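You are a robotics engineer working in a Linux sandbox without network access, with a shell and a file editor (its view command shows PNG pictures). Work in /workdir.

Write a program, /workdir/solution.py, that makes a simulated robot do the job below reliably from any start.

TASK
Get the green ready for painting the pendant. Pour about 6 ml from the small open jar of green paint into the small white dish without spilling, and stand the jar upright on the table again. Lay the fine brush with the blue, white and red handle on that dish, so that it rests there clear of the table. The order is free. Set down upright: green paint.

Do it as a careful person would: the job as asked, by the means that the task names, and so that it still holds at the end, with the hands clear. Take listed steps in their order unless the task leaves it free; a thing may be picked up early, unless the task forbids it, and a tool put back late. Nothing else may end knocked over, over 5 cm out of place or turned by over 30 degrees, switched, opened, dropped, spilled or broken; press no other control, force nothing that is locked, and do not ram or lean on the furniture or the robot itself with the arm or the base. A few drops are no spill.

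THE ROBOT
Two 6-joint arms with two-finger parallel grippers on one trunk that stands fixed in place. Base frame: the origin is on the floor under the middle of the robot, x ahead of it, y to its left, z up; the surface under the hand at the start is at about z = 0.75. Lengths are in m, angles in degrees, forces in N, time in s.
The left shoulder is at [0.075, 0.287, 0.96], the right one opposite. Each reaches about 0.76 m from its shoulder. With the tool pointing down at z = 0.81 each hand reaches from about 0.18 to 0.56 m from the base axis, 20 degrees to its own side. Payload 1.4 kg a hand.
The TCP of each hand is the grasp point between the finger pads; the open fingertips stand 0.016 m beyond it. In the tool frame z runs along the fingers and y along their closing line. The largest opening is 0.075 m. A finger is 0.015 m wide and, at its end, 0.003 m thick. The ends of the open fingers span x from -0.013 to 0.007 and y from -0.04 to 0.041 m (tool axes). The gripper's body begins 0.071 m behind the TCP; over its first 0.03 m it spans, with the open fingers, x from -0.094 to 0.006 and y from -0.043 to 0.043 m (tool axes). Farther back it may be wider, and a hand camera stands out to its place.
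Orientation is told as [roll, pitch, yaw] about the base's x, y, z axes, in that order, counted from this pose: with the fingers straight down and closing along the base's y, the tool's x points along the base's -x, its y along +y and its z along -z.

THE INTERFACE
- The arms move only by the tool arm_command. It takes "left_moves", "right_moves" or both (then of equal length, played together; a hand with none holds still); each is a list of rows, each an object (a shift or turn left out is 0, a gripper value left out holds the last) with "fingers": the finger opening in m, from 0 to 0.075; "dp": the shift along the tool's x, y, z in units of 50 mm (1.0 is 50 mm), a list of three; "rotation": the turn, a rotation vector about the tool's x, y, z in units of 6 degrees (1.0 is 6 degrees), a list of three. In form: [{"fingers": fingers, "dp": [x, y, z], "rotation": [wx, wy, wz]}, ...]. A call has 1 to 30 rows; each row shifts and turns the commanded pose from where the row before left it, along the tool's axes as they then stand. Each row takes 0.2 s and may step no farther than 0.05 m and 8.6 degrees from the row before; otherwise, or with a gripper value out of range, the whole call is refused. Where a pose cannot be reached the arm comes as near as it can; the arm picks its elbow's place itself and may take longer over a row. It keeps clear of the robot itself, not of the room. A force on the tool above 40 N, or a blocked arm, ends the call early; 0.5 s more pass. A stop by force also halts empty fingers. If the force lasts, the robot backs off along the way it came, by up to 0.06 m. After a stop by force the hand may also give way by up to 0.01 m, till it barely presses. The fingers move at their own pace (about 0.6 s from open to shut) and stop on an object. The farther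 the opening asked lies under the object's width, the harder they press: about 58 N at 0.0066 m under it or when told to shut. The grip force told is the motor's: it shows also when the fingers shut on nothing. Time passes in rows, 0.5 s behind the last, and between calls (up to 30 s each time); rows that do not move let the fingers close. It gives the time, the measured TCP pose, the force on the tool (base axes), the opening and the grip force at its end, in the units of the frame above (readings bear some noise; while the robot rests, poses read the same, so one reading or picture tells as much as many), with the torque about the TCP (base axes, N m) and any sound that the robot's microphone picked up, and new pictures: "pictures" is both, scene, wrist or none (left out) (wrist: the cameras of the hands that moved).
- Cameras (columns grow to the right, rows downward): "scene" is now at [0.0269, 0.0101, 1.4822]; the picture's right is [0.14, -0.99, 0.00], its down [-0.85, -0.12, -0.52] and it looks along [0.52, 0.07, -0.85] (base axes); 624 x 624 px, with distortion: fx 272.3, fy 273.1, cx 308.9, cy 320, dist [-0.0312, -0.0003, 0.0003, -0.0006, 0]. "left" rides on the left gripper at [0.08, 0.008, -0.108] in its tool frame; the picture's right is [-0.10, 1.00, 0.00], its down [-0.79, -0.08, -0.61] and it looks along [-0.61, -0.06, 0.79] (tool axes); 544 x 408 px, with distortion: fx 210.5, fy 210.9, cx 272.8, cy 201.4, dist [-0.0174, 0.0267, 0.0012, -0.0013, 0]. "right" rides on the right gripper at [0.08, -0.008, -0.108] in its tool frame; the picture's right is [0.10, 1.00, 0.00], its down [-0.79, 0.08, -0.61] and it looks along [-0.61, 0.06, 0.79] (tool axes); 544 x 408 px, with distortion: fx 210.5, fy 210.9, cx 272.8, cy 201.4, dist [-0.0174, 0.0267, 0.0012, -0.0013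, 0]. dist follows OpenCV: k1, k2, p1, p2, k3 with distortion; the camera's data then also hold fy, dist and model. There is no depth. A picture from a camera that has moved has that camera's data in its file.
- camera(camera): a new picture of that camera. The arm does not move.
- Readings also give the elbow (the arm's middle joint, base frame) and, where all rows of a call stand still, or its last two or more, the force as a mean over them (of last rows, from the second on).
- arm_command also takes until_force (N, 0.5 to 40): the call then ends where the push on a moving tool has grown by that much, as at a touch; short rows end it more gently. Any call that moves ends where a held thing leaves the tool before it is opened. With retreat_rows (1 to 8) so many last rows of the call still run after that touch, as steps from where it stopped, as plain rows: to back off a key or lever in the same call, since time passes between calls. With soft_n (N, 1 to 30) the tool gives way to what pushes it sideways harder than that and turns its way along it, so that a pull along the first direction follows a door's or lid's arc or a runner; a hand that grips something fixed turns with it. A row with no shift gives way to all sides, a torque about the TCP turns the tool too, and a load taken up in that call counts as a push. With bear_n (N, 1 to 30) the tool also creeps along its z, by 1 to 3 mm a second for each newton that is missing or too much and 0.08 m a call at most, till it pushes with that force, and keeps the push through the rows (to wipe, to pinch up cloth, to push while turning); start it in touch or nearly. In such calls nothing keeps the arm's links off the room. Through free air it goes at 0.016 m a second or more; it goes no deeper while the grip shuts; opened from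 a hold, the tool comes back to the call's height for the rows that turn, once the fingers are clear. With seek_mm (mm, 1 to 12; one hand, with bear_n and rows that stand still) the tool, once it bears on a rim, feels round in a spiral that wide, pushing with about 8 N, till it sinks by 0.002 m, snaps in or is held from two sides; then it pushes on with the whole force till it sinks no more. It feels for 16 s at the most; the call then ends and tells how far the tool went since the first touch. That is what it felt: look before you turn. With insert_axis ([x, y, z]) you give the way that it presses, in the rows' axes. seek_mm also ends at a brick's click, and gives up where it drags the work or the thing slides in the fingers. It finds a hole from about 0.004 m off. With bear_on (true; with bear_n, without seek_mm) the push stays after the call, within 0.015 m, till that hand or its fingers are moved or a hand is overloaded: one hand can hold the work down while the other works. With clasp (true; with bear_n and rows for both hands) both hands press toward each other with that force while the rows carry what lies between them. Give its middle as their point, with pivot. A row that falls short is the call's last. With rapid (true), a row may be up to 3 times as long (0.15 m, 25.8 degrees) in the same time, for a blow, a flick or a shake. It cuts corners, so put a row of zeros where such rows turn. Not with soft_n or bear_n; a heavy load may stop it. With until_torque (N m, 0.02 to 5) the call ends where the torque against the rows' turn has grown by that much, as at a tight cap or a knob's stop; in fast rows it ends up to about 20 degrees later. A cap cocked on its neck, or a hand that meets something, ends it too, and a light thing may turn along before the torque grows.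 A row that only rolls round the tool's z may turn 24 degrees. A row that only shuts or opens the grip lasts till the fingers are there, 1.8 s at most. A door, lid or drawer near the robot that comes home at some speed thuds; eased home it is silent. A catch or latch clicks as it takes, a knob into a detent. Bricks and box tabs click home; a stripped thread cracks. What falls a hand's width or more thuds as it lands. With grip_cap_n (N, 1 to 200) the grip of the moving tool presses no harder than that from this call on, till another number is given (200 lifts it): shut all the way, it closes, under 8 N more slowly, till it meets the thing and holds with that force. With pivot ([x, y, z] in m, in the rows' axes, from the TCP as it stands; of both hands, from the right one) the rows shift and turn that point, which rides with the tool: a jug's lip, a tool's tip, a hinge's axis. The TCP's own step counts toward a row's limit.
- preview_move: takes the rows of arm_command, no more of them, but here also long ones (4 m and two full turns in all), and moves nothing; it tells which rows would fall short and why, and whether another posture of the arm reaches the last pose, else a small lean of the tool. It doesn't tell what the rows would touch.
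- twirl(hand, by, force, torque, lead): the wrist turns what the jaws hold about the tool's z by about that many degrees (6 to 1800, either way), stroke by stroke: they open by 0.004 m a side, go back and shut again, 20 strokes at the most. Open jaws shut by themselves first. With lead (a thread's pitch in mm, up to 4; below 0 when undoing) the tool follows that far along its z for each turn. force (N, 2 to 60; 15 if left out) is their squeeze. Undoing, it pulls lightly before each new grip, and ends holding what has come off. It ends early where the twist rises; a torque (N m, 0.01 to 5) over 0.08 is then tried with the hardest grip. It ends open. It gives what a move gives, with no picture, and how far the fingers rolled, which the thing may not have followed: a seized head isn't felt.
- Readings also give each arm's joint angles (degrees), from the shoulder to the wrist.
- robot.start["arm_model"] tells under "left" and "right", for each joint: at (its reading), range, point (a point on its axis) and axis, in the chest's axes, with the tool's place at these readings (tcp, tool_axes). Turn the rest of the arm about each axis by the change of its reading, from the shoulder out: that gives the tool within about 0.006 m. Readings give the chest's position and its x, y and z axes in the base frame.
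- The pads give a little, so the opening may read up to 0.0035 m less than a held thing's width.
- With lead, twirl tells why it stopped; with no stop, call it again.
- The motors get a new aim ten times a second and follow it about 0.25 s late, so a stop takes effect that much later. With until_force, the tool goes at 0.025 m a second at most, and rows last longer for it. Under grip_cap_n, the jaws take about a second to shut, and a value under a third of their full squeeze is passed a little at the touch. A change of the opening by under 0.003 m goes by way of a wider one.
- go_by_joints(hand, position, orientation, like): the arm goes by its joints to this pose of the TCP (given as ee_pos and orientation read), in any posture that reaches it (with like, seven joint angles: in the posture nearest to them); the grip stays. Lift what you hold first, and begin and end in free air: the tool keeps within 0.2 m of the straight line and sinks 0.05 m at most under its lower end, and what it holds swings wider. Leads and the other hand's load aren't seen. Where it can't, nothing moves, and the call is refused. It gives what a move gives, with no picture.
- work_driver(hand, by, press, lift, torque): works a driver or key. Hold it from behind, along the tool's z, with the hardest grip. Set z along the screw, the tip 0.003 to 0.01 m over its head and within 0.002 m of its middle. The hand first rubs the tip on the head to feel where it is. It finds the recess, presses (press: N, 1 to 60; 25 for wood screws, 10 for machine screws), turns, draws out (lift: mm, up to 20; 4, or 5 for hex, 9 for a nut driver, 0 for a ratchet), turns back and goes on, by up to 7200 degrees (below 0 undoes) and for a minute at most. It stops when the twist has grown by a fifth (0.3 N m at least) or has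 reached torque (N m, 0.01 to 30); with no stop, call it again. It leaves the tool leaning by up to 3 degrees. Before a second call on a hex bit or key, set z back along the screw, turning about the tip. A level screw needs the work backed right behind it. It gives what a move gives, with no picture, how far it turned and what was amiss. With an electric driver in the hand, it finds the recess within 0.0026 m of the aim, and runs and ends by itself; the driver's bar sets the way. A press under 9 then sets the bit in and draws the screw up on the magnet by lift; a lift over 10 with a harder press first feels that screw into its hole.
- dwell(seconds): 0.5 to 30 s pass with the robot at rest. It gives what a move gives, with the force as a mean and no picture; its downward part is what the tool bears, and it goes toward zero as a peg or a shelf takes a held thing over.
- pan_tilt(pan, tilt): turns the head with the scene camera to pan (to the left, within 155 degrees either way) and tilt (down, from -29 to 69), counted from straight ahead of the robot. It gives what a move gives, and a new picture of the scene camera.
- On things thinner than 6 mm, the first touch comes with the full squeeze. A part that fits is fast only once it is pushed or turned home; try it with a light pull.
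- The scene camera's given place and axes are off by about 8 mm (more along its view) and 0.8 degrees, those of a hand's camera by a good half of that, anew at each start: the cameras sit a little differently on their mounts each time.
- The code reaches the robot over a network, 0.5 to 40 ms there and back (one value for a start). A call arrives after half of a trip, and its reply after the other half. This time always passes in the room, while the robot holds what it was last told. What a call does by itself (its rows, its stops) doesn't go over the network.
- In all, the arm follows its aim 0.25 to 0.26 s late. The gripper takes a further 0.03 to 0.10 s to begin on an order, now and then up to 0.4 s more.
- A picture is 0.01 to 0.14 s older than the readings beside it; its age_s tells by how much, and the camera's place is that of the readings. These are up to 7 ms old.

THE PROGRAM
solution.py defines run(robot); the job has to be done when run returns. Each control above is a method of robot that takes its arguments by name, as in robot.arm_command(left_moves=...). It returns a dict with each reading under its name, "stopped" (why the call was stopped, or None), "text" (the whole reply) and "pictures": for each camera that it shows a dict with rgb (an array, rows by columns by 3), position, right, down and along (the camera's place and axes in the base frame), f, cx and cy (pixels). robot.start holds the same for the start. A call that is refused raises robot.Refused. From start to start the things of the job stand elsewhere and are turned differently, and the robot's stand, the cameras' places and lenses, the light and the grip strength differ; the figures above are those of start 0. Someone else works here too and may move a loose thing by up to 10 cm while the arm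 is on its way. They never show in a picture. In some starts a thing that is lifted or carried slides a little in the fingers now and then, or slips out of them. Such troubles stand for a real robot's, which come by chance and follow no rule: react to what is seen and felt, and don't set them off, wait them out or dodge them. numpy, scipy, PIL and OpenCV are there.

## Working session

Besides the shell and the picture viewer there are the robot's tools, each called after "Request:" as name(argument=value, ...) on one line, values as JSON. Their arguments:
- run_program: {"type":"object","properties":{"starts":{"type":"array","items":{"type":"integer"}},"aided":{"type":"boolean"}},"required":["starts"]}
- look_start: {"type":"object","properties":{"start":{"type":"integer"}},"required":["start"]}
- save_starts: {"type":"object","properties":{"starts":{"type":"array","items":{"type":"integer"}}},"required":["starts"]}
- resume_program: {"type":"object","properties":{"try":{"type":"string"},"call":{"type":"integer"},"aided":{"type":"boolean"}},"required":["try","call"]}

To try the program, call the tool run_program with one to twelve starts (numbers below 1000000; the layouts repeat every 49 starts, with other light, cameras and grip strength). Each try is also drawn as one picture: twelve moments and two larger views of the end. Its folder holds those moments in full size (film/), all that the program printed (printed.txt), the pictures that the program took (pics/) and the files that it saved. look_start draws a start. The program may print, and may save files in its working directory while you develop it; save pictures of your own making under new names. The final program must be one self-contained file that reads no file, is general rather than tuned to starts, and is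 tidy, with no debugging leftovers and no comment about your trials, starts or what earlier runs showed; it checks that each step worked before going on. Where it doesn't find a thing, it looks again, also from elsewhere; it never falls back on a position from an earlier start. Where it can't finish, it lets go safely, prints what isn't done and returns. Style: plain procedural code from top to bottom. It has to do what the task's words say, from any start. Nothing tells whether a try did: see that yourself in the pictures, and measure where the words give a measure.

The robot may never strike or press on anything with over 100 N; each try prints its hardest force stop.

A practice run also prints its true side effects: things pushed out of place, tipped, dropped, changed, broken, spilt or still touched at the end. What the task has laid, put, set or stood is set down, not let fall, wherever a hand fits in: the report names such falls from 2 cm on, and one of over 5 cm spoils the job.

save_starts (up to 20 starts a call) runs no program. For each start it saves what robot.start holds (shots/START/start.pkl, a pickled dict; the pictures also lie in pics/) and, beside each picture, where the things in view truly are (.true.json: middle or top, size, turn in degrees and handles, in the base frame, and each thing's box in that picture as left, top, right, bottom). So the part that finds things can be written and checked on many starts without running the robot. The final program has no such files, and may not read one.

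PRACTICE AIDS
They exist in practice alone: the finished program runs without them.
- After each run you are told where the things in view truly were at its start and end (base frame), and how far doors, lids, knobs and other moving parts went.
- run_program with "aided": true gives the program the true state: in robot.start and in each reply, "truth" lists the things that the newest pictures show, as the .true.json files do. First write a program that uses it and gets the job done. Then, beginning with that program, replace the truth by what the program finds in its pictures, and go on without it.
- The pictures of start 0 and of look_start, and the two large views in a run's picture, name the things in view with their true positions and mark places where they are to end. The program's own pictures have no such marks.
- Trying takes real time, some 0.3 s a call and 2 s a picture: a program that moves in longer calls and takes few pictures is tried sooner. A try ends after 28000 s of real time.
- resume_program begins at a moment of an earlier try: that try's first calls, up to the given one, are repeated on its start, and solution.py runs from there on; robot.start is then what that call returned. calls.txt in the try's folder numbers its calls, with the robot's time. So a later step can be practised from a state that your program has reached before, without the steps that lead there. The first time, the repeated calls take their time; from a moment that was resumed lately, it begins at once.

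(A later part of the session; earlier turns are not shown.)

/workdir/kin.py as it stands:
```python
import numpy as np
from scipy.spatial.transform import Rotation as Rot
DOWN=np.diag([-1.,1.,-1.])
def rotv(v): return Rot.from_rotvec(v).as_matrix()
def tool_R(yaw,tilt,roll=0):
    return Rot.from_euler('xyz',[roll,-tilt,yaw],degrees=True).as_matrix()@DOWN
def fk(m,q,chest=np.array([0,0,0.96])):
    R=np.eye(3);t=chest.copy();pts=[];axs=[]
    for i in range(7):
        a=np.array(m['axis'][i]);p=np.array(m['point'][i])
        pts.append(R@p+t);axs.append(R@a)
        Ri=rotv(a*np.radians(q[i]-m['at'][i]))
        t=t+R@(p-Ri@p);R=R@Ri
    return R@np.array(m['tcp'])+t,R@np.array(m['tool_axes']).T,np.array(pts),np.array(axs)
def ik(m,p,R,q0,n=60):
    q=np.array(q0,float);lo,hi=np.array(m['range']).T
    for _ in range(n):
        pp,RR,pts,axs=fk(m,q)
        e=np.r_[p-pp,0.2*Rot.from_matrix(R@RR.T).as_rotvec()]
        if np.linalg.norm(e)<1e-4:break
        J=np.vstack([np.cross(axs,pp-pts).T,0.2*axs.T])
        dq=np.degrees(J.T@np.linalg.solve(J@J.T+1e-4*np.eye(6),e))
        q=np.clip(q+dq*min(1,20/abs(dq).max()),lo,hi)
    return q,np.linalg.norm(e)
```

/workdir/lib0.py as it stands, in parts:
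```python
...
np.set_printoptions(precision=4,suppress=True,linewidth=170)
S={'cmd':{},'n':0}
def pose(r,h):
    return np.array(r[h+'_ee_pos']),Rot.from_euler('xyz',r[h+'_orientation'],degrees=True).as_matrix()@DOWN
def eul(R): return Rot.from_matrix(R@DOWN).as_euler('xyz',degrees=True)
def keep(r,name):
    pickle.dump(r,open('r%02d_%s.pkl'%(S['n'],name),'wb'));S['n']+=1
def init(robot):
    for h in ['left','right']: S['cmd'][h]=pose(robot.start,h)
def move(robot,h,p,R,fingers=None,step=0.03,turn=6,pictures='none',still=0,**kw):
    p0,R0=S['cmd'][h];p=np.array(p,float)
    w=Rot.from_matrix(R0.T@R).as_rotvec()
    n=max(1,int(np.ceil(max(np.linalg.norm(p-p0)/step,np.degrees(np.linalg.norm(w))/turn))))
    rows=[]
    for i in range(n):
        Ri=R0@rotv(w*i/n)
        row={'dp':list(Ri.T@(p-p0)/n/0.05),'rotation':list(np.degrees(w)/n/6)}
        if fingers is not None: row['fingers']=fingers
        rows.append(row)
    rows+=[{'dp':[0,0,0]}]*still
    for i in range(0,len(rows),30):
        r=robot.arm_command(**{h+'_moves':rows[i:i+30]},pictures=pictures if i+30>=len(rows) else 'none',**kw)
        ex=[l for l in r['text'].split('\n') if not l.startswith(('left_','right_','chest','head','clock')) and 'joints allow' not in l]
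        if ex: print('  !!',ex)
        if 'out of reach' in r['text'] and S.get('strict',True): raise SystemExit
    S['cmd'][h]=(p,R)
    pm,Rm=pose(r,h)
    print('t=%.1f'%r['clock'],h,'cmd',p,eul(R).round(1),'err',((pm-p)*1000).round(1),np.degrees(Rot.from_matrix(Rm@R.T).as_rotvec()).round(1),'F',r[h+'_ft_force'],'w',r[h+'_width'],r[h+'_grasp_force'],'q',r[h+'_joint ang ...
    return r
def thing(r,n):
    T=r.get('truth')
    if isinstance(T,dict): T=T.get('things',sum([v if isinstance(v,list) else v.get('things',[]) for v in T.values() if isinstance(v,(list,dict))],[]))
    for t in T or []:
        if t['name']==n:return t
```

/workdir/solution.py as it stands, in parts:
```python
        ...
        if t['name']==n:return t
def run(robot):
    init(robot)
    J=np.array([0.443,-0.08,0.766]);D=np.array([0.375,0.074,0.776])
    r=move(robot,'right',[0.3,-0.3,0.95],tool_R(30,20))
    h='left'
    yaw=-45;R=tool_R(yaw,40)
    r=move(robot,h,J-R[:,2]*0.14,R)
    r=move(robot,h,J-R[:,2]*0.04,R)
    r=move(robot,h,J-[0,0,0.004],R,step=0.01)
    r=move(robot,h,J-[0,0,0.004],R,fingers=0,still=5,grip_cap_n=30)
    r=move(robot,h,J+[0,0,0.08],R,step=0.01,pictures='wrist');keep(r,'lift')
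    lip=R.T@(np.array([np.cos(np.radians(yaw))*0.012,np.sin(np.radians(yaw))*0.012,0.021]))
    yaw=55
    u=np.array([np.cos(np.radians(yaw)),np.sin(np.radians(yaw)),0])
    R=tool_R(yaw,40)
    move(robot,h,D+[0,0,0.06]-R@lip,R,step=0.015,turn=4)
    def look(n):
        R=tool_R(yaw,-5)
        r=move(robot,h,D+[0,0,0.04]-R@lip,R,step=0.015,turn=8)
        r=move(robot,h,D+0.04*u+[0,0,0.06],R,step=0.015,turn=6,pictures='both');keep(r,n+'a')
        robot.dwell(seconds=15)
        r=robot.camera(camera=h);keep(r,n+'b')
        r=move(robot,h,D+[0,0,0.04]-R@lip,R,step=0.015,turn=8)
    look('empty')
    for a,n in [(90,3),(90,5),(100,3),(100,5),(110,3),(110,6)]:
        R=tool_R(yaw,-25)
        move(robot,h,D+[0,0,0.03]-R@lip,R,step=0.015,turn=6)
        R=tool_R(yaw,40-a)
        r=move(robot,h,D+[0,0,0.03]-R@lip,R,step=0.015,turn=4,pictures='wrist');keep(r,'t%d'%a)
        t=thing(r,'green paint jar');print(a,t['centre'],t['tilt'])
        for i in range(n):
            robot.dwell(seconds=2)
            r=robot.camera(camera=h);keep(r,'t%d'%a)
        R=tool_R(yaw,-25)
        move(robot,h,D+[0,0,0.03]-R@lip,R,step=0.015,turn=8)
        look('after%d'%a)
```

Request:
run_program(starts=[11], aided=true)

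```text
start 11: the program ran to its end; ended at 256 s after 110 calls; force stops 0; side effects: jar green tipped; jar green is still touched; picture: runs/009_start11/film.png
truly, at the start (base frame, m): green paint jar middle [0.443, -0.08, 0.768], turned -114.0 degrees; mixing dish middle [0.375, 0.074, 0.763], turned 171.0 degrees; work table top [0.715, 0.0, 0.75], turned -90.0 degrees; fine paint brush middle [0.351, -0.169, 0.753], turned -66.0 degrees; half-painted pendant middle [0.5, -0.001, 0.751], turned -90.0 degrees; flat paint brush middle [0.455, 0.335, 0.754], turned -98.0 degrees; resin brush middle [0.488, 0.335, 0.753], turned -94.0 degrees; green paint jar lid middle [0.552, -0.097, 0.755], turned -90.0 degrees; wooden liner brush middle [0.465, -0.345, 0.753], turned 103.0 degrees; blue paint jar lid middle [0.575, -0.275, 0.785], turned -80.0 degrees; blue paint jar middle [0.575, -0.275, 0.768], turned -80.0 degrees
truly, at the end (base frame, m): green paint jar middle [0.365, 0.061, 0.808], turned -19.0 degrees; mixing dish middle [0.375, 0.074, 0.763], turned 171.0 degrees; work table top [0.715, 0.0, 0.75], turned -90.0 degrees; fine paint brush middle [0.351, -0.169, 0.753], turned -66.0 degrees; half-painted pendant middle [0.5, -0.001, 0.751], turned -90.0 degrees; green paint jar lid middle [0.552, -0.097, 0.755], turned -90.0 degrees; wooden liner brush middle [0.465, -0.345, 0.753], turned 103.0 degrees; flat paint brush middle [0.455, 0.335, 0.754], turned -98.0 degrees; resin brush middle [0.488, 0.335, 0.753], turned -94.0 degrees; cotton bud middle [0.535, -0.36, 0.752], turned 70.0 degrees; blue paint jar lid middle [0.575, -0.275, 0.785], turned -80.0 degrees; sponge middle [0.48, -0.5, 0.766]; blue paint jar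 middle [0.575, -0.275, 0.768], turned -80.0 degrees; cotton bud middle [0.558, -0.385, 0.752], turned 81.0 degrees; yellow paint jar lid middle [0.705, 0.128, 0.785], turned -68.0 degrees; yellow paint jar middle [0.705, 0.128, 0.768], turned -68.0 degrees
99.1, 45.7, 84.8, 85.2] None
t=163.3 left cmd [0.3979 0.1068 0.836 ] [-0.  5. 55.] err [-3.7 -0.6 -6.8] [0.2 1.  0. ] F [-3.6, 0.3, -2.0] w 0.029 31.3 q [21.6, 35.8, 0.0, 93.7, 52.7, 85.0, 76.5] None
t=180.4 left cmd [0.3616 0.0549 0.8096] [-0.  5. 55.] err [0.4 0.  0.6] [-0.   0.3 -0.1] F [2.2, -0.3, 0.4] w 0.029 31.9 q [30.4, 35.7, 0.0, 98.8, 46.2, 84.9, 85.2] None
t=181.8 left cmd [0.3612 0.0543 0.808 ] [ 0. 25. 55.] err [-0.4 -0.5  1.2] [ 0.4 -0.8 -0.1] F [-5.0, 0.7, 0.1] w 0.029 32.0 q [23.4, 41.0, 0.0, 97.2, 46.6, 66.2, 77.2] None
t=184.7 left cmd [0.366  0.0612 0.8245] [ 0. 70. 55.] err [-0.4 -0.7  0.3] [ 0.6 -0.9 -0.9] F [-4.2, -0.4, 2.2] w 0.029 31.8 q [14.0, 70.3, 0.0, 70.6, 83.1, 29.9, 41.5] None
110 [0.366, 0.061, 0.822] 108
t=194.3 left cmd [0.3612 0.0543 0.808 ] [ 0. 25. 55.] err [-0.1  0.4 -3.9] [0.1 0.6 0. ] F [3.5, -1.5, -2.7] w 0.029 31.5 q [23.0, 42.6, 0.0, 96.3, 47.2, 65.5, 76.9] None
t=195.4 left cmd [0.3616 0.0549 0.8096] [-0.  5. 55.] err [ 0.1  0.5 -4. ] [-0.   0.6 -0. ] F [-0.2, 1.8, -0.9] w 0.029 31.5 q [30.3, 36.3, 0.0, 98.9, 45.8, 84.7, 85.2] None
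t=197.0 left cmd [0.3979 0.1068 0.836 ] [-0.  5. 55.] err [-2.8 -0.1 -6. ] [0.1 1.2 0. ] F [-1.9, 0.0, -2.6] w 0.029 31.6 q [21.4, 35.9, 0.0, 93.4, 53.0, 84.8, 76.3] None
t=214.1 left cmd [0.3616 0.0549 0.8096] [-0.  5. 55.] err [1.6 1.3 0.1] [-0.1  0.3 -0.1] F [2.4, -0.7, -0.5] w 0.029 31.9 q [30.1, 35.8, 0.0, 98.7, 46.1, 84.7, 84.9] None
t=215.5 left cmd [0.3612 0.0543 0.808 ] [ 0. 25. 55.] err [0.3 0.1 0.6] [ 0.7 -0.6 -0.2] F [-5.4, 0.9, 0.5] w 0.029 31.9 q [23.4, 41.3, 0.0, 96.8, 47.1, 66.4, 77.1] None
t=218.4 left cmd [0.366  0.0612 0.8245] [ 0. 70. 55.] err [-1.2 -0.8  0.2] [ 0.8 -0.7 -0.8] F [-5.6, -1.1, 2.4] w 0.029 31.3 q [14.0, 70.3, 0.0, 70.8, 83.1, 29.9, 41.7] None
110 [0.366, 0.062, 0.822] 108
t=235.7 left cmd [0.3612 0.0543 0.808 ] [ 0. 25. 55.] err [ 0.2  1.8 -4.8] [ 0.2  0.5 -0.1] F [5.2, 0.7, -2.2] w 0.029 32.0 q [22.9, 42.7, 0.0, 96.3, 47.2, 65.6, 76.6] None
t=236.9 left cmd [0.3616 0.0549 0.8096] [-0.  5. 55.] err [-0.1  1.5 -4.5] [ 0.3  0.5 -0.2] F [3.0, -0.9, -2.3] w 0.0289 31.4 q [30.3, 36.3, 0.0, 99.0, 45.7, 85.0, 85.1] None
t=238.4 left cmd [0.3979 0.1068 0.836 ] [-0.  5. 55.] err [-2.1 -1.1 -7.3] [0.2 0.7 0. ] F [-1.2, -0.9, -1.7] w 0.0289 31.7 q [21.6, 35.8, 0.0, 93.7, 52.3, 85.1, 76.6] None
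t=255.6 left cmd [0.3616 0.0549 0.8096] [-0.  5. 55.] err [2.  0.7 0.1] [-0.1 -0.1 -0.2] F [3.1, -0.3, 0.2] w 0.0289 31.3 q [30.3, 35.7, 0.0, 98.9, 45.8, 85.0, 85.1] None
```

```bash
cd /workdir; grep -E '^[0-9]+ \[|!!' runs/009_start11/printed.txt | cut -c1-200; cat > t2.py <<'E'
import pickle,glob
from PIL import Image,ImageDraw
fs=sorted(glob.glob('runs/009_start11/r*.pkl'))[1:]
W=Image.new('RGB',(1800,1000))
for i,f in enumerate(fs):
    r=pickle.load(open(f,'rb'))
    box=(212,110,332,230) if '_t' in f[-12:] else (212,225,332,345)
    a=Image.fromarray(r['pictures']['left']['rgb']).rotate(180).crop(box).resize((200,200),Image.BICUBIC)
    ImageDraw.Draw(a).text((2,2),f[17:-4]+' %s'%r.get('clock'),fill=(255,0,0))
    W.paste(a,((i%9)*200,(i//9)*200))
W.save('pics/m.png');print(r['text'],r.keys())
E
python3 t2.py
```

```text
90 [0.364, 0.058, 0.814] 87
90 [0.364, 0.058, 0.816] 87
100 [0.365, 0.06, 0.819] 98
100 [0.365, 0.059, 0.819] 98
110 [0.366, 0.061, 0.822] 108
110 [0.366, 0.062, 0.822] 108
taken dict_keys(['stopped', 'text', 'taken', 'truth', 'pictures'])
```

View /workdir/pics/m.png

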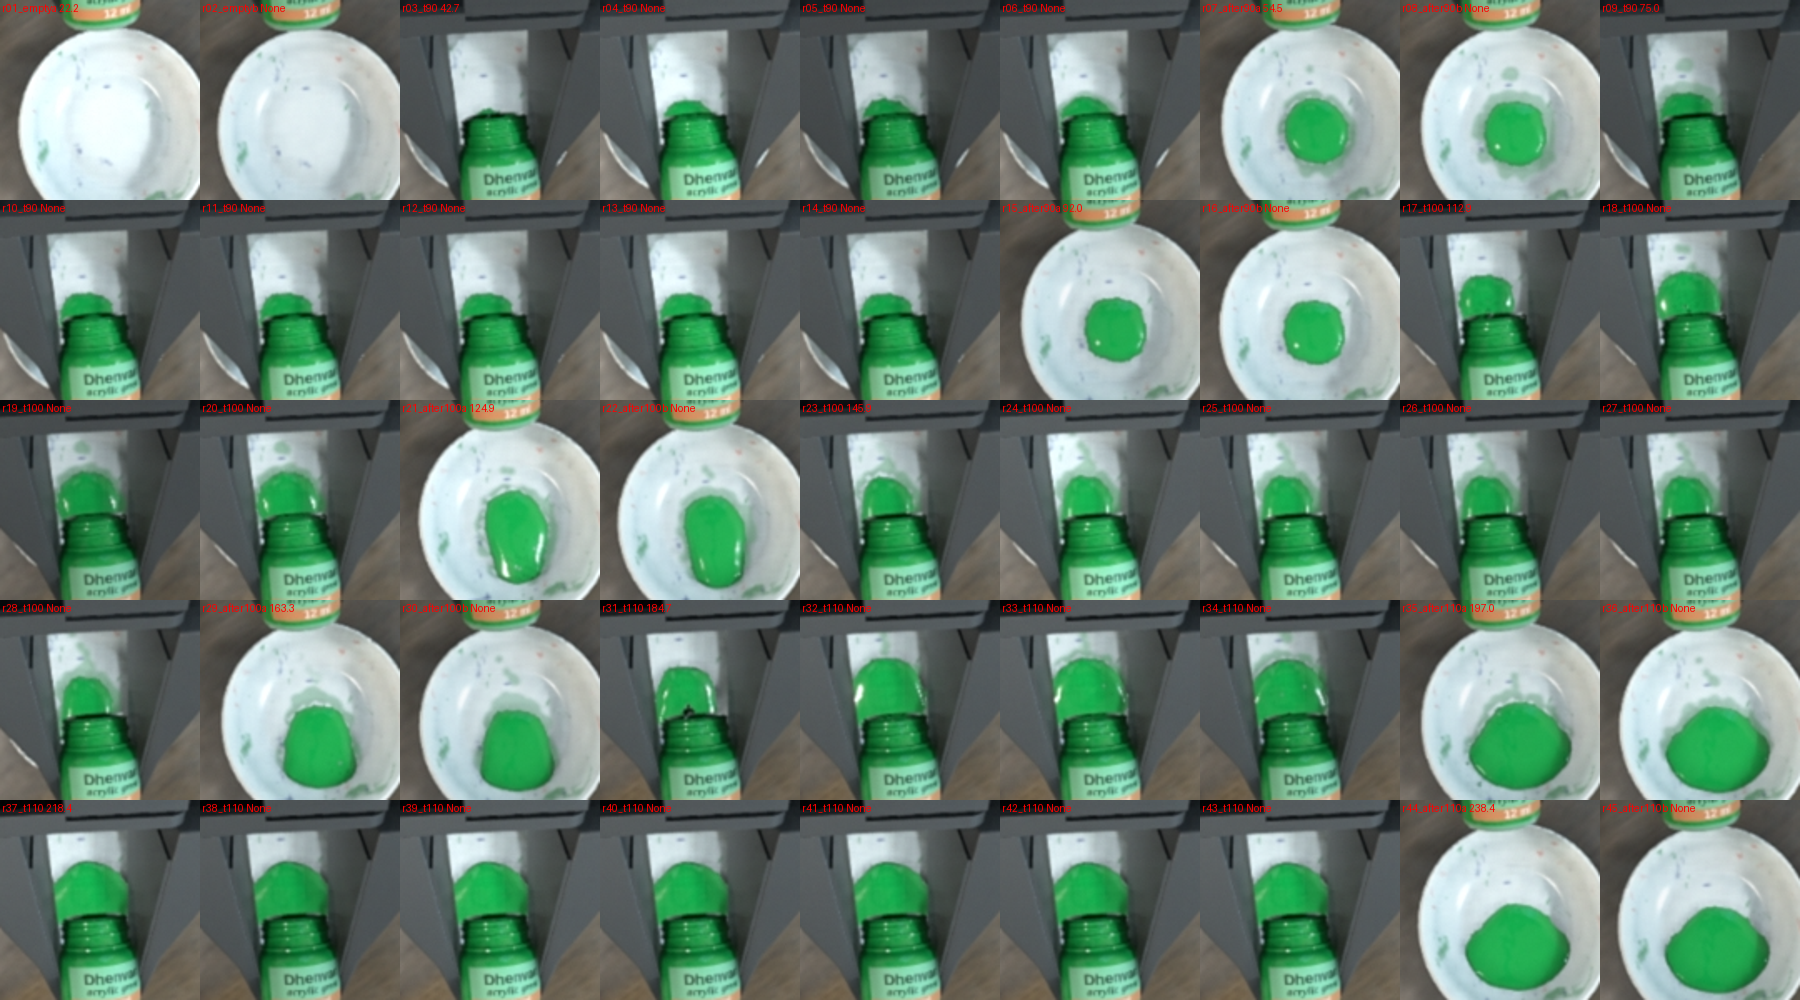

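Request:
save_starts(starts=[60,109,158,207,256,305])

```text
shots/60: start.pkl, pics/000_scene.true.json, pics/000_right.true.json, pics/000_left.true.json
shots/109: start.pkl, pics/000_scene.true.json, pics/000_right.true.json, pics/000_left.true.json
shots/158: start.pkl, pics/000_scene.true.json, pics/000_right.true.json, pics/000_left.true.json
shots/207: start.pkl, pics/000_scene.true.json, pics/000_right.true.json, pics/000_left.true.json
shots/256: start.pkl, pics/000_scene.true.json, pics/000_right.true.json, pics/000_left.true.json
shots/305: start.pkl, pics/000_scene.true.json, pics/000_right.true.json, pics/000_left.true.json
```

```bash
cd /workdir; python3 - <<'E'
s=open('lib0.py').read()
s=s.replace("S={'cmd':{},'n':0}","S={'cmd':{},'n':0}\ndef log(*a):\n    with open('log.txt','a') as f: print(*a,file=f)")
s=s.replace("    print('t=%.1f'","    log('t=%.1f'")
open('lib0.py','w').write(s)
import pickle
K={}
for st,a in zip([60,109,158,207,256,305],[88,93,97,101,106,130]):
    d=pickle.load(open(f'shots/{st}/start.pkl','rb'));p=d['pictures']['scene']
    print(st,p['f'],p['position'],p['age_s'],d['left_ee_pos'],d['head pan, tilt'])
    K[p['f']]=a
open('solution.py','w').write(open('kin.py').read()+s+'K=%r\n'%K+'''
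def run(robot):
    init(robot)
    A=K[robot.start['pictures']['scene']['f']]
    J=np.array([0.443,-0.08,0.766]);D=np.array([0.27,0.17,0.776])
    r=move(robot,'right',[0.3,-0.4,0.95],tool_R(0,20))
    h='left'
    yaw=-45;R=tool_R(yaw,40)
    r=move(robot,h,J-R[:,2]*0.14,R,pictures='wrist');keep(r,'far')
    r=move(robot,h,J-R[:,2]*0.04,R,pictures='wrist');keep(r,'pre')
    r=move(robot,h,J-[0,0,0.004],R,step=0.01,pictures='wrist');keep(r,'at')
    r=move(robot,h,J-[0,0,0.004],R,fingers=0,still=5,grip_cap_n=30,pictures='wrist');keep(r,'grip')
    r=move(robot,h,J+[0,0,0.08],R,step=0.01,pictures='wrist');keep(r,'lift')
    lip=R.T@(np.array([np.cos(np.radians(yaw))*0.012,np.sin(np.radians(yaw))*0.012,0.021]))
    yaw=60
    u=np.array([np.cos(np.radians(yaw)),np.sin(np.radians(yaw)),0])
    R=tool_R(yaw,10)
    move(robot,h,D+[0,0,0.06]-R@lip,R,step=0.015,turn=4)
    off=[]
    for a in [65,68.3,71.6,A-10.2,A-6.7]:
        R=tool_R(yaw,40-a)
        r=move(robot,h,D+[0,0,0.03]-R@lip,R,step=0.015,turn=4,pictures='wrist');keep(r,'t')
        off.append(thing(r,'green paint jar')['tilt']-a)
    R=tool_R(yaw,40-A+np.mean(off[2:]))
    r=move(robot,h,D+[0,0,0.03]-R@lip,R,step=0.015,turn=1,still=25,pictures='wrist');keep(r,'t')
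    print(A,np.round(off,1),thing(r,'green paint jar')['tilt'])
    R=tool_R(yaw,0)
    r=move(robot,h,D+[0,0,0.03]-R@lip,R,step=0.015,turn=6)
    r=move(robot,h,D+0.04*u+[0,0,0.06],R,step=0.015,turn=6,pictures='wrist');keep(r,'after')
''')
E
```

```text
60 306.5 [ 0.0265 -0.0154  1.4827] 0.13 [0.3038, 0.1395, 1.0155] [-12.0, 58.3]
109 274.2 [ 1.3700e-02 -5.0000e-04  1.4705e+00] 0.026 [0.3146, 0.1135, 0.986] [-0.5, 68.8]
158 283.1 [ 0.0151 -0.0075  1.4718] 0.053 [0.3143, 0.1147, 0.9863] [-7.0, 67.5]
207 319.1 [0.0134 0.0056 1.4704] 0.033 [0.2595, 0.0825, 0.9858] [5.4, 68.8]
256 290.9 [ 0.034  -0.0086  1.4898] 0.047 [0.3125, 0.1151, 0.9862] [-6.2, 53.0]
305 284.6 [ 0.0125 -0.012   1.4704] 0.044 [0.2987, 0.1514, 0.9855] [-11.7, 68.8]
```

Request:
run_program(starts=[60,109,158,207,256,305], aided=true)

```text
start 60: the program ran to its end; ended at 37 s after 16 calls; force stops 0; side effects: jar green tipped; spilled 3 ml or g; jar green is still touched; something was spilt; picture: runs/011_start60/film.png
truly, at the start (base frame, m): green paint jar middle [0.443, -0.08, 0.768], turned -114.0 degrees; mixing dish middle [0.375, 0.074, 0.763], turned 171.0 degrees; work table top [0.715, 0.0, 0.75], turned -90.0 degrees; fine paint brush middle [0.351, -0.169, 0.753], turned -66.0 degrees; half-painted pendant middle [0.5, -0.001, 0.751], turned -90.0 degrees; wooden liner brush middle [0.465, -0.345, 0.753], turned 103.0 degrees; green paint jar lid middle [0.552, -0.097, 0.755], turned -90.0 degrees; flat paint brush middle [0.455, 0.335, 0.754], turned -98.0 degrees; blue paint jar lid middle [0.575, -0.275, 0.785], turned -80.0 degrees; resin brush middle [0.488, 0.335, 0.753], turned -94.0 degrees; blue paint jar middle [0.575, -0.275, 0.768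], turned -80.0 degrees; cotton bud middle [0.535, -0.36, 0.752], turned 70.0 degrees; cotton bud middle [0.558, -0.385, 0.752], turned 81.0 degrees; red and white earring middle [0.647, -0.174, 0.751], turned 122.0 degrees; sponge middle [0.48, -0.5, 0.766]
truly, at the end (base frame, m): green paint jar middle [0.288, 0.206, 0.834], turned -15.0 degrees; mixing dish middle [0.375, 0.074, 0.763], turned 171.0 degrees; work table top [0.715, 0.0, 0.75], turned -90.0 degrees; fine paint brush middle [0.351, -0.169, 0.753], turned -66.0 degrees; flat paint brush middle [0.455, 0.335, 0.754], turned -98.0 degrees; resin brush middle [0.488, 0.335, 0.753], turned -94.0 degrees; wooden liner brush middle [0.465, -0.345, 0.753], turned 103.0 degrees; sponge middle [0.48, -0.5, 0.766]; half-painted pendant middle [0.5, -0.001, 0.751], turned -90.0 degrees; cotton bud middle [0.535, -0.36, 0.752], turned 70.0 degrees; cotton bud middle [0.558, -0.385, 0.752], turned 81.0 degrees; necklace middle [0.572, -0.462, 0.752], turned -90.0 degrees; blue paint jar lid middle [0.575, -0.275, 0.785], turned -80.0 degrees; blue paint jar middle [0.575, -0.275, 0.768], turned -80.0 degrees; water glass middle [0.65, -0.365, 0.787], turned -90.0 degrees; green paint jar lid middle [0.552, -0.097, 0.755], turned -90.0 degrees
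88 [-2.  -2.3 -2.6 -2.8 -2.3] 88

start 109: the program ran to its end; ended at 37 s after 16 calls; force stops 0; side effects: jar green tipped; spilled 4 ml or g; jar green is still touched; something was spilt; picture: runs/011_start109/film.png
truly, at the start (base frame, m): green paint jar middle [0.443, -0.08, 0.768], turned -114.0 degrees; mixing dish middle [0.375, 0.074, 0.763], turned 171.0 degrees; work table top [0.715, 0.0, 0.75], turned -90.0 degrees; fine paint brush middle [0.351, -0.169, 0.753], turned -66.0 degrees; sponge middle [0.48, -0.5, 0.766]; half-painted pendant middle [0.5, -0.001, 0.751], turned -90.0 degrees; wooden liner brush middle [0.465, -0.345, 0.753], turned 103.0 degrees; flat paint brush middle [0.455, 0.335, 0.754], turned -98.0 degrees; resin brush middle [0.488, 0.335, 0.753], turned -94.0 degrees; cotton bud middle [0.535, -0.36, 0.752], turned 70.0 degrees; cotton bud middle [0.558, -0.385, 0.752], turned 81.0 degrees; necklace middle [0.572, -0.462, 0.752], turned -90.0 degrees; green paint jar lid middle [0.552, -0.097, 0.755], turned -90.0 degrees; blue paint jar lid middle [0.575, -0.275, 0.785], turned -80.0 degrees; blue paint jar middle [0.575, -0.275, 0.768], turned -80.0 degrees; yellow paint jar lid middle [0.705, 0.128, 0.785], turned -68.0 degrees
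truly, at the end (base frame, m): green paint jar middle [0.288, 0.208, 0.833], turned -17.0 degrees; mixing dish middle [0.375, 0.074, 0.763], turned 171.0 degrees; work table top [0.715, 0.0, 0.75], turned -90.0 degrees; fine paint brush middle [0.351, -0.169, 0.753], turned -66.0 degrees; flat paint brush middle [0.455, 0.335, 0.754], turned -98.0 degrees; resin brush middle [0.488, 0.335, 0.753], turned -94.0 degrees; wooden liner brush middle [0.465, -0.345, 0.753], turned 103.0 degrees; sponge middle [0.48, -0.5, 0.766]; half-painted pendant middle [0.5, -0.001, 0.751], turned -90.0 degrees; cotton bud middle [0.535, -0.36, 0.752], turned 70.0 degrees; cotton bud middle [0.558, -0.385, 0.752], turned 81.0 degrees; necklace middle [0.572, -0.462, 0.752], turned -90.0 degrees; blue paint jar lid middle [0.575, -0.275, 0.785], turned -80.0 degrees; blue paint jar middle [0.575, -0.275, 0.768], turned -80.0 degrees; water glass middle [0.65, -0.365, 0.787], turned -90.0 degrees; green paint jar lid middle [0.552, -0.097, 0.755], turned -90.0 degrees
93 [-3.  -2.3 -2.6 -2.8 -2.3] 93

start 158: the program ran to its end; ended at 38 s after 16 calls; force stops 0; side effects: jar green tipped; spilled 4 ml or g; jar green is still touched; something was spilt; picture: runs/011_start158/film.png
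truly, at the start (base frame, m): green paint jar middle [0.443, -0.08, 0.768], turned -114.0 degrees; mixing dish middle [0.375, 0.074, 0.763], turned 171.0 degrees; work table top [0.715, 0.0, 0.75], turned -90.0 degrees; fine paint brush middle [0.351, -0.169, 0.753], turned -66.0 degrees; half-painted pendant middle [0.5, -0.001, 0.751], turned -90.0 degrees; green paint jar lid middle [0.552, -0.097, 0.755], turned -90.0 degrees; flat paint brush middle [0.455, 0.335, 0.754], turned -98.0 degrees; wooden liner brush middle [0.465, -0.345, 0.753], turned 103.0 degrees; resin brush middle [0.488, 0.335, 0.753], turned -94.0 degrees; blue paint jar lid middle [0.575, -0.275, 0.785], turned -80.0 degrees; blue paint jar middle [0.575, -0.275, 0.768], turned -80.0 degrees; cotton bud middle [0.535, -0.36, 0.752], turned 70.0 degrees; red and white earring middle [0.647, -0.174, 0.751], turned 122.0 degrees; cotton bud middle [0.558, -0.385, 0.752], turned 81.0 degrees; yellow paint jar lid middle [0.705, 0.128, 0.785], turned -68.0 degrees; yellow paint jar middle [0.705, 0.128, 0.768], turned -68.0 degrees
truly, at the end (base frame, m): green paint jar middle [0.288, 0.208, 0.833], turned -12.0 degrees; mixing dish middle [0.375, 0.074, 0.763], turned 171.0 degrees; work table top [0.715, 0.0, 0.75], turned -90.0 degrees; fine paint brush middle [0.351, -0.169, 0.753], turned -66.0 degrees; flat paint brush middle [0.455, 0.335, 0.754], turned -98.0 degrees; resin brush middle [0.488, 0.335, 0.753], turned -94.0 degrees; wooden liner brush middle [0.465, -0.345, 0.753], turned 103.0 degrees; sponge middle [0.48, -0.5, 0.766]; half-painted pendant middle [0.5, -0.001, 0.751], turned -90.0 degrees; cotton bud middle [0.535, -0.36, 0.752], turned 70.0 degrees; cotton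 bud middle [0.558, -0.385, 0.752], turned 81.0 degrees; necklace middle [0.572, -0.462, 0.752], turned -90.0 degrees; blue paint jar lid middle [0.575, -0.275, 0.785], turned -80.0 degrees; blue paint jar middle [0.575, -0.275, 0.768], turned -80.0 degrees; water glass middle [0.65, -0.365, 0.787], turned -90.0 degrees; green paint jar lid middle [0.552, -0.097, 0.755], turned -90.0 degrees
97 [-3.  -2.3 -2.6 -2.8 -2.3] 97

start 207: the program ran to its end; ended at 38 s after 16 calls; force stops 0; side effects: jar green tipped; spilled 5 ml or g; jar green is still touched; something was spilt; picture: runs/011_start207/film.png
truly, at the start (base frame, m): green paint jar middle [0.443, -0.08, 0.768], turned -114.0 degrees; mixing dish middle [0.375, 0.074, 0.763], turned 171.0 degrees; work table top [0.715, 0.0, 0.75], turned -90.0 degrees; fine paint brush middle [0.351, -0.169, 0.753], turned -66.0 degrees; half-painted pendant middle [0.5, -0.001, 0.751], turned -90.0 degrees; green paint jar lid middle [0.552, -0.097, 0.755], turned -90.0 degrees; wooden liner brush middle [0.465, -0.345, 0.753], turned 103.0 degrees; blue paint jar lid middle [0.575, -0.275, 0.785], turned -80.0 degrees; blue paint jar middle [0.575, -0.275, 0.768], turned -80.0 degrees; flat paint brush middle [0.455, 0.335, 0.754], turned -98.0 degrees; cotton bud middle [0.535, -0.36, 0.752], turned 70.0 degrees; resin brush middle [0.488, 0.335, 0.753], turned -94.0 degrees; red and white earring middle [0.647, -0.174, 0.751], turned 122.0 degrees; cotton bud middle [0.558, -0.385, 0.752], turned 81.0 degrees
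truly, at the end (base frame, m): green paint jar middle [0.287, 0.207, 0.833], turned -13.0 degrees; mixing dish middle [0.375, 0.074, 0.763], turned 171.0 degrees; work table top [0.715, 0.0, 0.75], turned -90.0 degrees; fine paint brush middle [0.351, -0.169, 0.753], turned -66.0 degrees; flat paint brush middle [0.455, 0.335, 0.754], turned -98.0 degrees; resin brush middle [0.488, 0.335, 0.753], turned -94.0 degrees; wooden liner brush middle [0.465, -0.345, 0.753], turned 103.0 degrees; sponge middle [0.48, -0.5, 0.766]; half-painted pendant middle [0.5, -0.001, 0.751], turned -90.0 degrees; cotton bud middle [0.535, -0.36, 0.752], turned 70.0 degrees; cotton bud middle [0.558, -0.385, 0.752], turned 81.0 degrees; necklace middle [0.572, -0.462, 0.752], turned -90.0 degrees; blue paint jar lid middle [0.575, -0.275, 0.785], turned -80.0 degrees; blue paint jar middle [0.575, -0.275, 0.768], turned -80.0 degrees; water glass middle [0.65, -0.365, 0.787], turned -90.0 degrees; green paint jar lid middle [0.552, -0.097, 0.755], turned -90.0 degrees
101 [-2.  -2.3 -2.6 -2.8 -2.3] 101

start 256: the program ran to its end; ended at 37 s after 16 calls; force stops 0; side effects: jar green tipped; spilled 6 ml or g; jar green is still touched; something was spilt; picture: runs/011_start256/film.png
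truly, at the start (base frame, m): green paint jar middle [0.443, -0.08, 0.768], turned -114.0 degrees; mixing dish middle [0.375, 0.074, 0.763], turned 171.0 degrees; work table top [0.715, 0.0, 0.75], turned -90.0 degrees; fine paint brush middle [0.351, -0.169, 0.753], turned -66.0 degrees; half-painted pendant middle [0.5, -0.001, 0.751], turned -90.0 degrees; sponge middle [0.48, -0.5, 0.766]; flat paint brush middle [0.455, 0.335, 0.754], turned -98.0 degrees; wooden liner brush middle [0.465, -0.345, 0.753], turned 103.0 degrees; resin brush middle [0.488, 0.335, 0.753], turned -94.0 degrees; cotton bud middle [0.535, -0.36, 0.752], turned 70.0 degrees; green paint jar lid middle [0.552, -0.097, 0.755], turned -90.0 degrees; cotton bud middle [0.558, -0.385, 0.752], turned 81.0 degrees; necklace middle [0.572, -0.462, 0.752], turned -90.0 degrees; blue paint jar lid middle [0.575, -0.275, 0.785], turned -80.0 degrees; yellow paint jar lid middle [0.705, 0.128, 0.785], turned -68.0 degrees; blue paint jar middle [0.575, -0.275, 0.768], turned -80.0 degrees
truly, at the end (base frame, m): green paint jar middle [0.287, 0.207, 0.832], turned -13.0 degrees; mixing dish middle [0.375, 0.074, 0.763], turned 171.0 degrees; work table top [0.715, 0.0, 0.75], turned -90.0 degrees; fine paint brush middle [0.351, -0.169, 0.753], turned -66.0 degrees; flat paint brush middle [0.455, 0.335, 0.754], turned -98.0 degrees; resin brush middle [0.488, 0.335, 0.753], turned -94.0 degrees; wooden liner brush middle [0.465, -0.345, 0.753], turned 103.0 degrees; sponge middle [0.48, -0.5, 0.766]; half-painted pendant middle [0.5, -0.001, 0.751], turned -90.0 degrees; cotton bud middle [0.535, -0.36, 0.752], turned 70.0 degrees; cotton bud middle [0.558, -0.385, 0.752], turned 81.0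 degrees; necklace middle [0.572, -0.462, 0.752], turned -90.0 degrees; blue paint jar lid middle [0.575, -0.275, 0.785], turned -80.0 degrees; blue paint jar middle [0.575, -0.275, 0.768], turned -80.0 degrees; water glass middle [0.65, -0.365, 0.787], turned -90.0 degrees; green paint jar lid middle [0.552, -0.097, 0.755], turned -90.0 degrees
106 [-2.  -2.3 -1.6 -1.8 -2.3] 106

start 305: the program ran to its end; ended at 31 s after 13 calls; force stops 0; side effects: jar green tipped; spilled 6 ml or g; jar green is still touched; something was spilt; picture: runs/011_start305/film.png
truly, at the start (base frame, m): green paint jar middle [0.443, -0.08, 0.768], turned -114.0 degrees; mixing dish middle [0.375, 0.074, 0.763], turned 171.0 degrees; work table top [0.715, 0.0, 0.75], turned -90.0 degrees; fine paint brush middle [0.351, -0.169, 0.753], turned -66.0 degrees; half-painted pendant middle [0.5, -0.001, 0.751], turned -90.0 degrees; flat paint brush middle [0.455, 0.335, 0.754], turned -98.0 degrees; green paint jar lid middle [0.552, -0.097, 0.755], turned -90.0 degrees; resin brush middle [0.488, 0.335, 0.753], turned -94.0 degrees; wooden liner brush middle [0.465, -0.345, 0.753], turned 103.0 degrees; blue paint jar lid middle [0.575, -0.275, 0.785], turned -80.0 degrees; blue paint jar middle [0.575, -0.275, 0.768], turned -80.0 degrees; cotton bud middle [0.535, -0.36, 0.752], turned 70.0 degrees; red and white earring middle [0.647, -0.174, 0.751], turned 122.0 degrees; cotton bud middle [0.558, -0.385, 0.752], turned 81.0 degrees
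truly, at the end (base frame, m): green paint jar middle [0.288, 0.157, 0.859], turned -42.0 degrees; mixing dish middle [0.375, 0.074, 0.763], turned 171.0 degrees; work table top [0.715, 0.0, 0.75], turned -90.0 degrees; fine paint brush middle [0.351, -0.169, 0.753], turned -66.0 degrees; wooden liner brush middle [0.465, -0.345, 0.753], turned 103.0 degrees; flat paint brush middle [0.455, 0.335, 0.754], turned -98.0 degrees; sponge middle [0.48, -0.5, 0.766]; half-painted pendant middle [0.5, -0.001, 0.751], turned -90.0 degrees; resin brush middle [0.488, 0.335, 0.753], turned -94.0 degrees; cotton bud middle [0.535, -0.36, 0.752], turned 70.0 degrees; cotton bud middle [0.558, -0.385, 0.752], turned 81.0 degrees; necklace middle [0.572, -0.462, 0.752], turned -90.0 degrees; blue paint jar lid middle [0.575, -0.275, 0.785], turned -80.0 degrees; blue paint jar middle [0.575, -0.275, 0.768], turned -80.0 degrees; green paint jar lid middle [0.552, -0.097, 0.755], turned -90.0 degrees; water glass middle [0.65, -0.365, 0.787], turned -90.0 degrees
  !! ['the left forearm leant on something, up to 19 N']
  !! ['the left forearm leant on something, up to 30 N']
  !! ['left hand out of reach, approached as far as the arm can: row 11 (row 11: joint 4 at its end (1 is at the shoulder); short by 0.003 m and 1.0 degrees)', 'the left forearm leant on something, up to 37 N', 'hardest press of base, trunk or arm so far: 37 N']
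```

```bash
cd /workdir
cut -c1-220 runs/011_start305/log.txt | tail -4; python3 - <<'E'
import pickle,glob
for f in sorted(glob.glob('runs/011_start305/r*.pkl'))[-4:]:
    r=pickle.load(open(f,'rb'));print(r['clock'],r['truth'][0])
from PIL import Image
W=Image.new('RGB',(1800,1080))
for i,s in enumerate([60,109,158,207,256]):
    r=pickle.load(open(glob.glob(f'runs/011_start{s}/r*_after.pkl')[0],'rb'))
    W.paste(Image.fromarray(r['pictures']['left']['rgb']).rotate(180).crop((182,160,362,340)).resize((360,360),Image.BICUBIC),(i*360,0))
    r=pickle.load(open(glob.glob(f'runs/011_start{s}/r*_pre.pkl')[0],'rb'))
    W.paste(Image.fromarray(r['pictures']['left']['rgb']).rotate(180).crop((202,150,342,290)).resize((360,360),Image.BICUBIC),(i*360,360))
    r=pickle.load(open(glob.glob(f'runs/011_start{s}/r*_grip.pkl')[0],'rb'))
    W.paste(Image.fromarray(r['pictures']['left']['rgb']).rotate(180).crop((222,150,322,250)).resize((360,360),Image.BICUBIC),(i*360,720))
W.save('pics/m.png')
E
```

```text
t=23.0 left cmd [0.258  0.1493 0.8094] [ 0.  28.3 60. ] err [ 0.1  0.2 -1.4] [ 0.7 -0.3 -0. ] F [-2.6, -0.2, -0.1] w 0.0296 26.0 q [11.1, 21.5, 0.0, 133.8, 34.4, 64.1, 68.8] None
t=23.9 left cmd [0.2581 0.1495 0.8108] [ 0.  31.6 60. ] err [ 0.4 -0.4 -0.7] [ 0.7 -0.4 -0.2] F [1.3, 1.0, 0.0] w 0.0292 31.4 q [9.7, 23.4, 0.0, 132.7, 35.7, 61.3, 66.5] None
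t=27.2 left cmd [0.2639 0.1594 0.8268] [ 0.  79.8 60. ] err [14.1 -2.  22. ] [ 0.4 -3.3 -1. ] F [0.6, -3.6, 14.5] w 0.0292 31.2 q [-0.8, 60.9, 0.0, 103.2, 83.4, 33.4, 16.3] None
t=27.9 left cmd [0.2645 0.1605 0.8276] [ 0.  83.3 60. ] err [20.7 -2.  29.3] [ 0.3 -5.1 -1. ] F [1.3, -2.8, 17.0] w 0.0292 31.4 q [-0.8, 63.0, 0.0, 99.7, 89.4, 32.5, 10.9] None
23.0 {'name': 'green paint jar', 'centre': [0.26, 0.153, 0.805], 'size': [0.031, 0.031, 0.037], 'yaw': -22.0, 'tilt': 66, 'foot_top_z': [0.779, 0.831]}
23.9 {'name': 'green paint jar', 'centre': [0.261, 0.152, 0.808], 'size': [0.031, 0.031, 0.037], 'yaw': -27.0, 'tilt': 69, 'foot_top_z': [0.783, 0.832]}
27.2 {'name': 'green paint jar', 'centre': [0.28, 0.156, 0.85], 'size': [0.031, 0.031, 0.037], 'yaw': -42.0, 'tilt': 116, 'foot_top_z': [0.825, 0.874]}
27.9 {'name': 'green paint jar', 'centre': [0.287, 0.157, 0.858], 'size': [0.031, 0.031, 0.037], 'yaw': -43.0, 'tilt': 119, 'foot_top_z': [0.834, 0.883]}
```

View /workdir/pics/m.png

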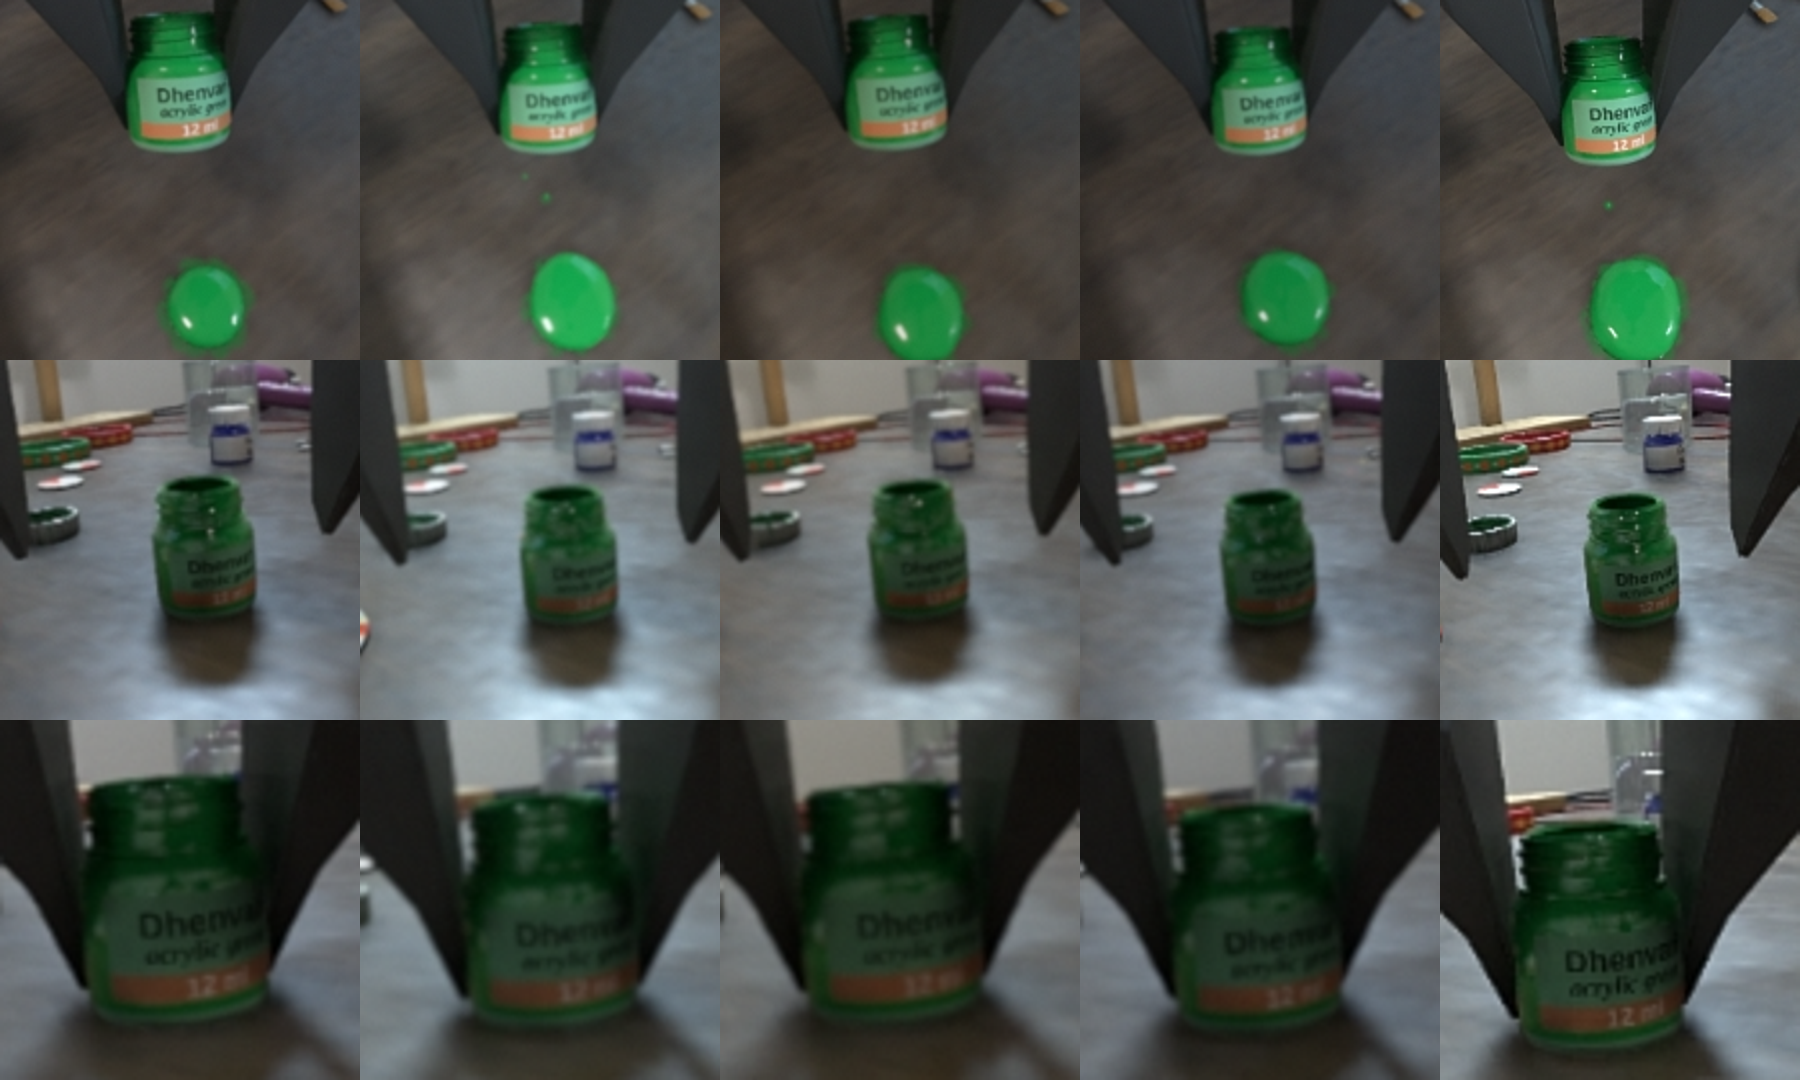

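```bash
cd /workdir; cat > t1.py <<'E'
from kin import *
import pickle
np.set_printoptions(precision=3,suppress=True,linewidth=150)
d=pickle.load(open(f'shots/0/start.pkl','rb'))
m=d['arm_model']['left']
for th in [45]:
  for yaw in [50,70,90,100,110,120,130,140,150]:
    ok=[]
    for r in np.arange(0.2,0.7,0.02):
        q=[0,40,0,90,40,90,min(yaw,110)];good=[];
        for a in [30,45,60,75,90,100,110]:
            q,e=ik(m,np.array([0.06+r,0.3,0.825]),tool_R(yaw,th-a),q);good.append(e<5e-4)
        if all(good[2:]): ok.append((round(float(r),2),good[:2],q.round(0),fk(m,q)[2][[3,4,5,6],2]))
    print(yaw,ok[0][0] if ok else None,ok[-1] if ok else None)
# arbitrary posture at the final tilt
rng=np.random.default_rng(0);lo,hi=np.array(m['range']).T
for yaw in [90,110,120,130,140,150,160,180]:
    best=None
    for r in np.arange(0.4,0.76,0.04):
        for k in range(8):
            q,e=ik(m,np.array([0.06+r,0.3,0.825]),tool_R(yaw,-62),np.r_[0,60,0,60,rng.uniform(lo,hi)[4:]])
            if e<5e-4: best=(r,q.round(0));break
    print(yaw,best)
E
python3 t1.py | sed 's/np.True_/T/g;s/np.False_/F/g'
```

```text
50 0.2 (0.2, [T, T], array([-23.,  60.,   0.,  97.,  85.,  66.,  12.]), array([1.091, 0.89 , 0.82 , 0.841]))
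70 0.2 (0.28, [T, T], array([-25.,  64.,   0.,  85.,  88.,  50.,  23.]), array([1.075, 0.896, 0.822, 0.841]))
90 0.2 (0.42, [T, T], array([-22.,  75.,   0.,  56.,  88.,  33.,  46.]), array([1.029, 0.913, 0.831, 0.841]))
100 0.2 (0.5, [T, T], array([-20.,  82.,   0.,  38.,  79.,  27.,  68.]), array([0.996, 0.925, 0.842, 0.841]))
110 0.2 (0.52, [F, T], array([-19.,  69.,   0.,  64.,  44.,  25.,  92.]), array([1.054, 0.929, 0.857, 0.841]))
120 0.2 (0.52, [F, T], array([-19.,  59.,   0.,  88.,  10.,  27., 115.]), array([1.096, 0.924, 0.871, 0.841]))
130 0.2 (0.34, [F, F], array([-29.,  37.,   0., 143., -22.,  27., 114.]), array([1.17 , 0.924, 0.87 , 0.841]))
140 None None
150 None None
90 (np.float64(0.4), array([-23.,  68.,   0.,  68.,  80.,  35.,  48.]))
110 (np.float64(0.5599999999999999), array([-17.,  79.,   0.,  42.,  54.,  28.,  96.]))
120 (np.float64(0.5599999999999999), array([-17.,  65.,   0.,  73.,  19.,  31., 116.]))
130 None
140 None
150 None
160 None
180 None
```

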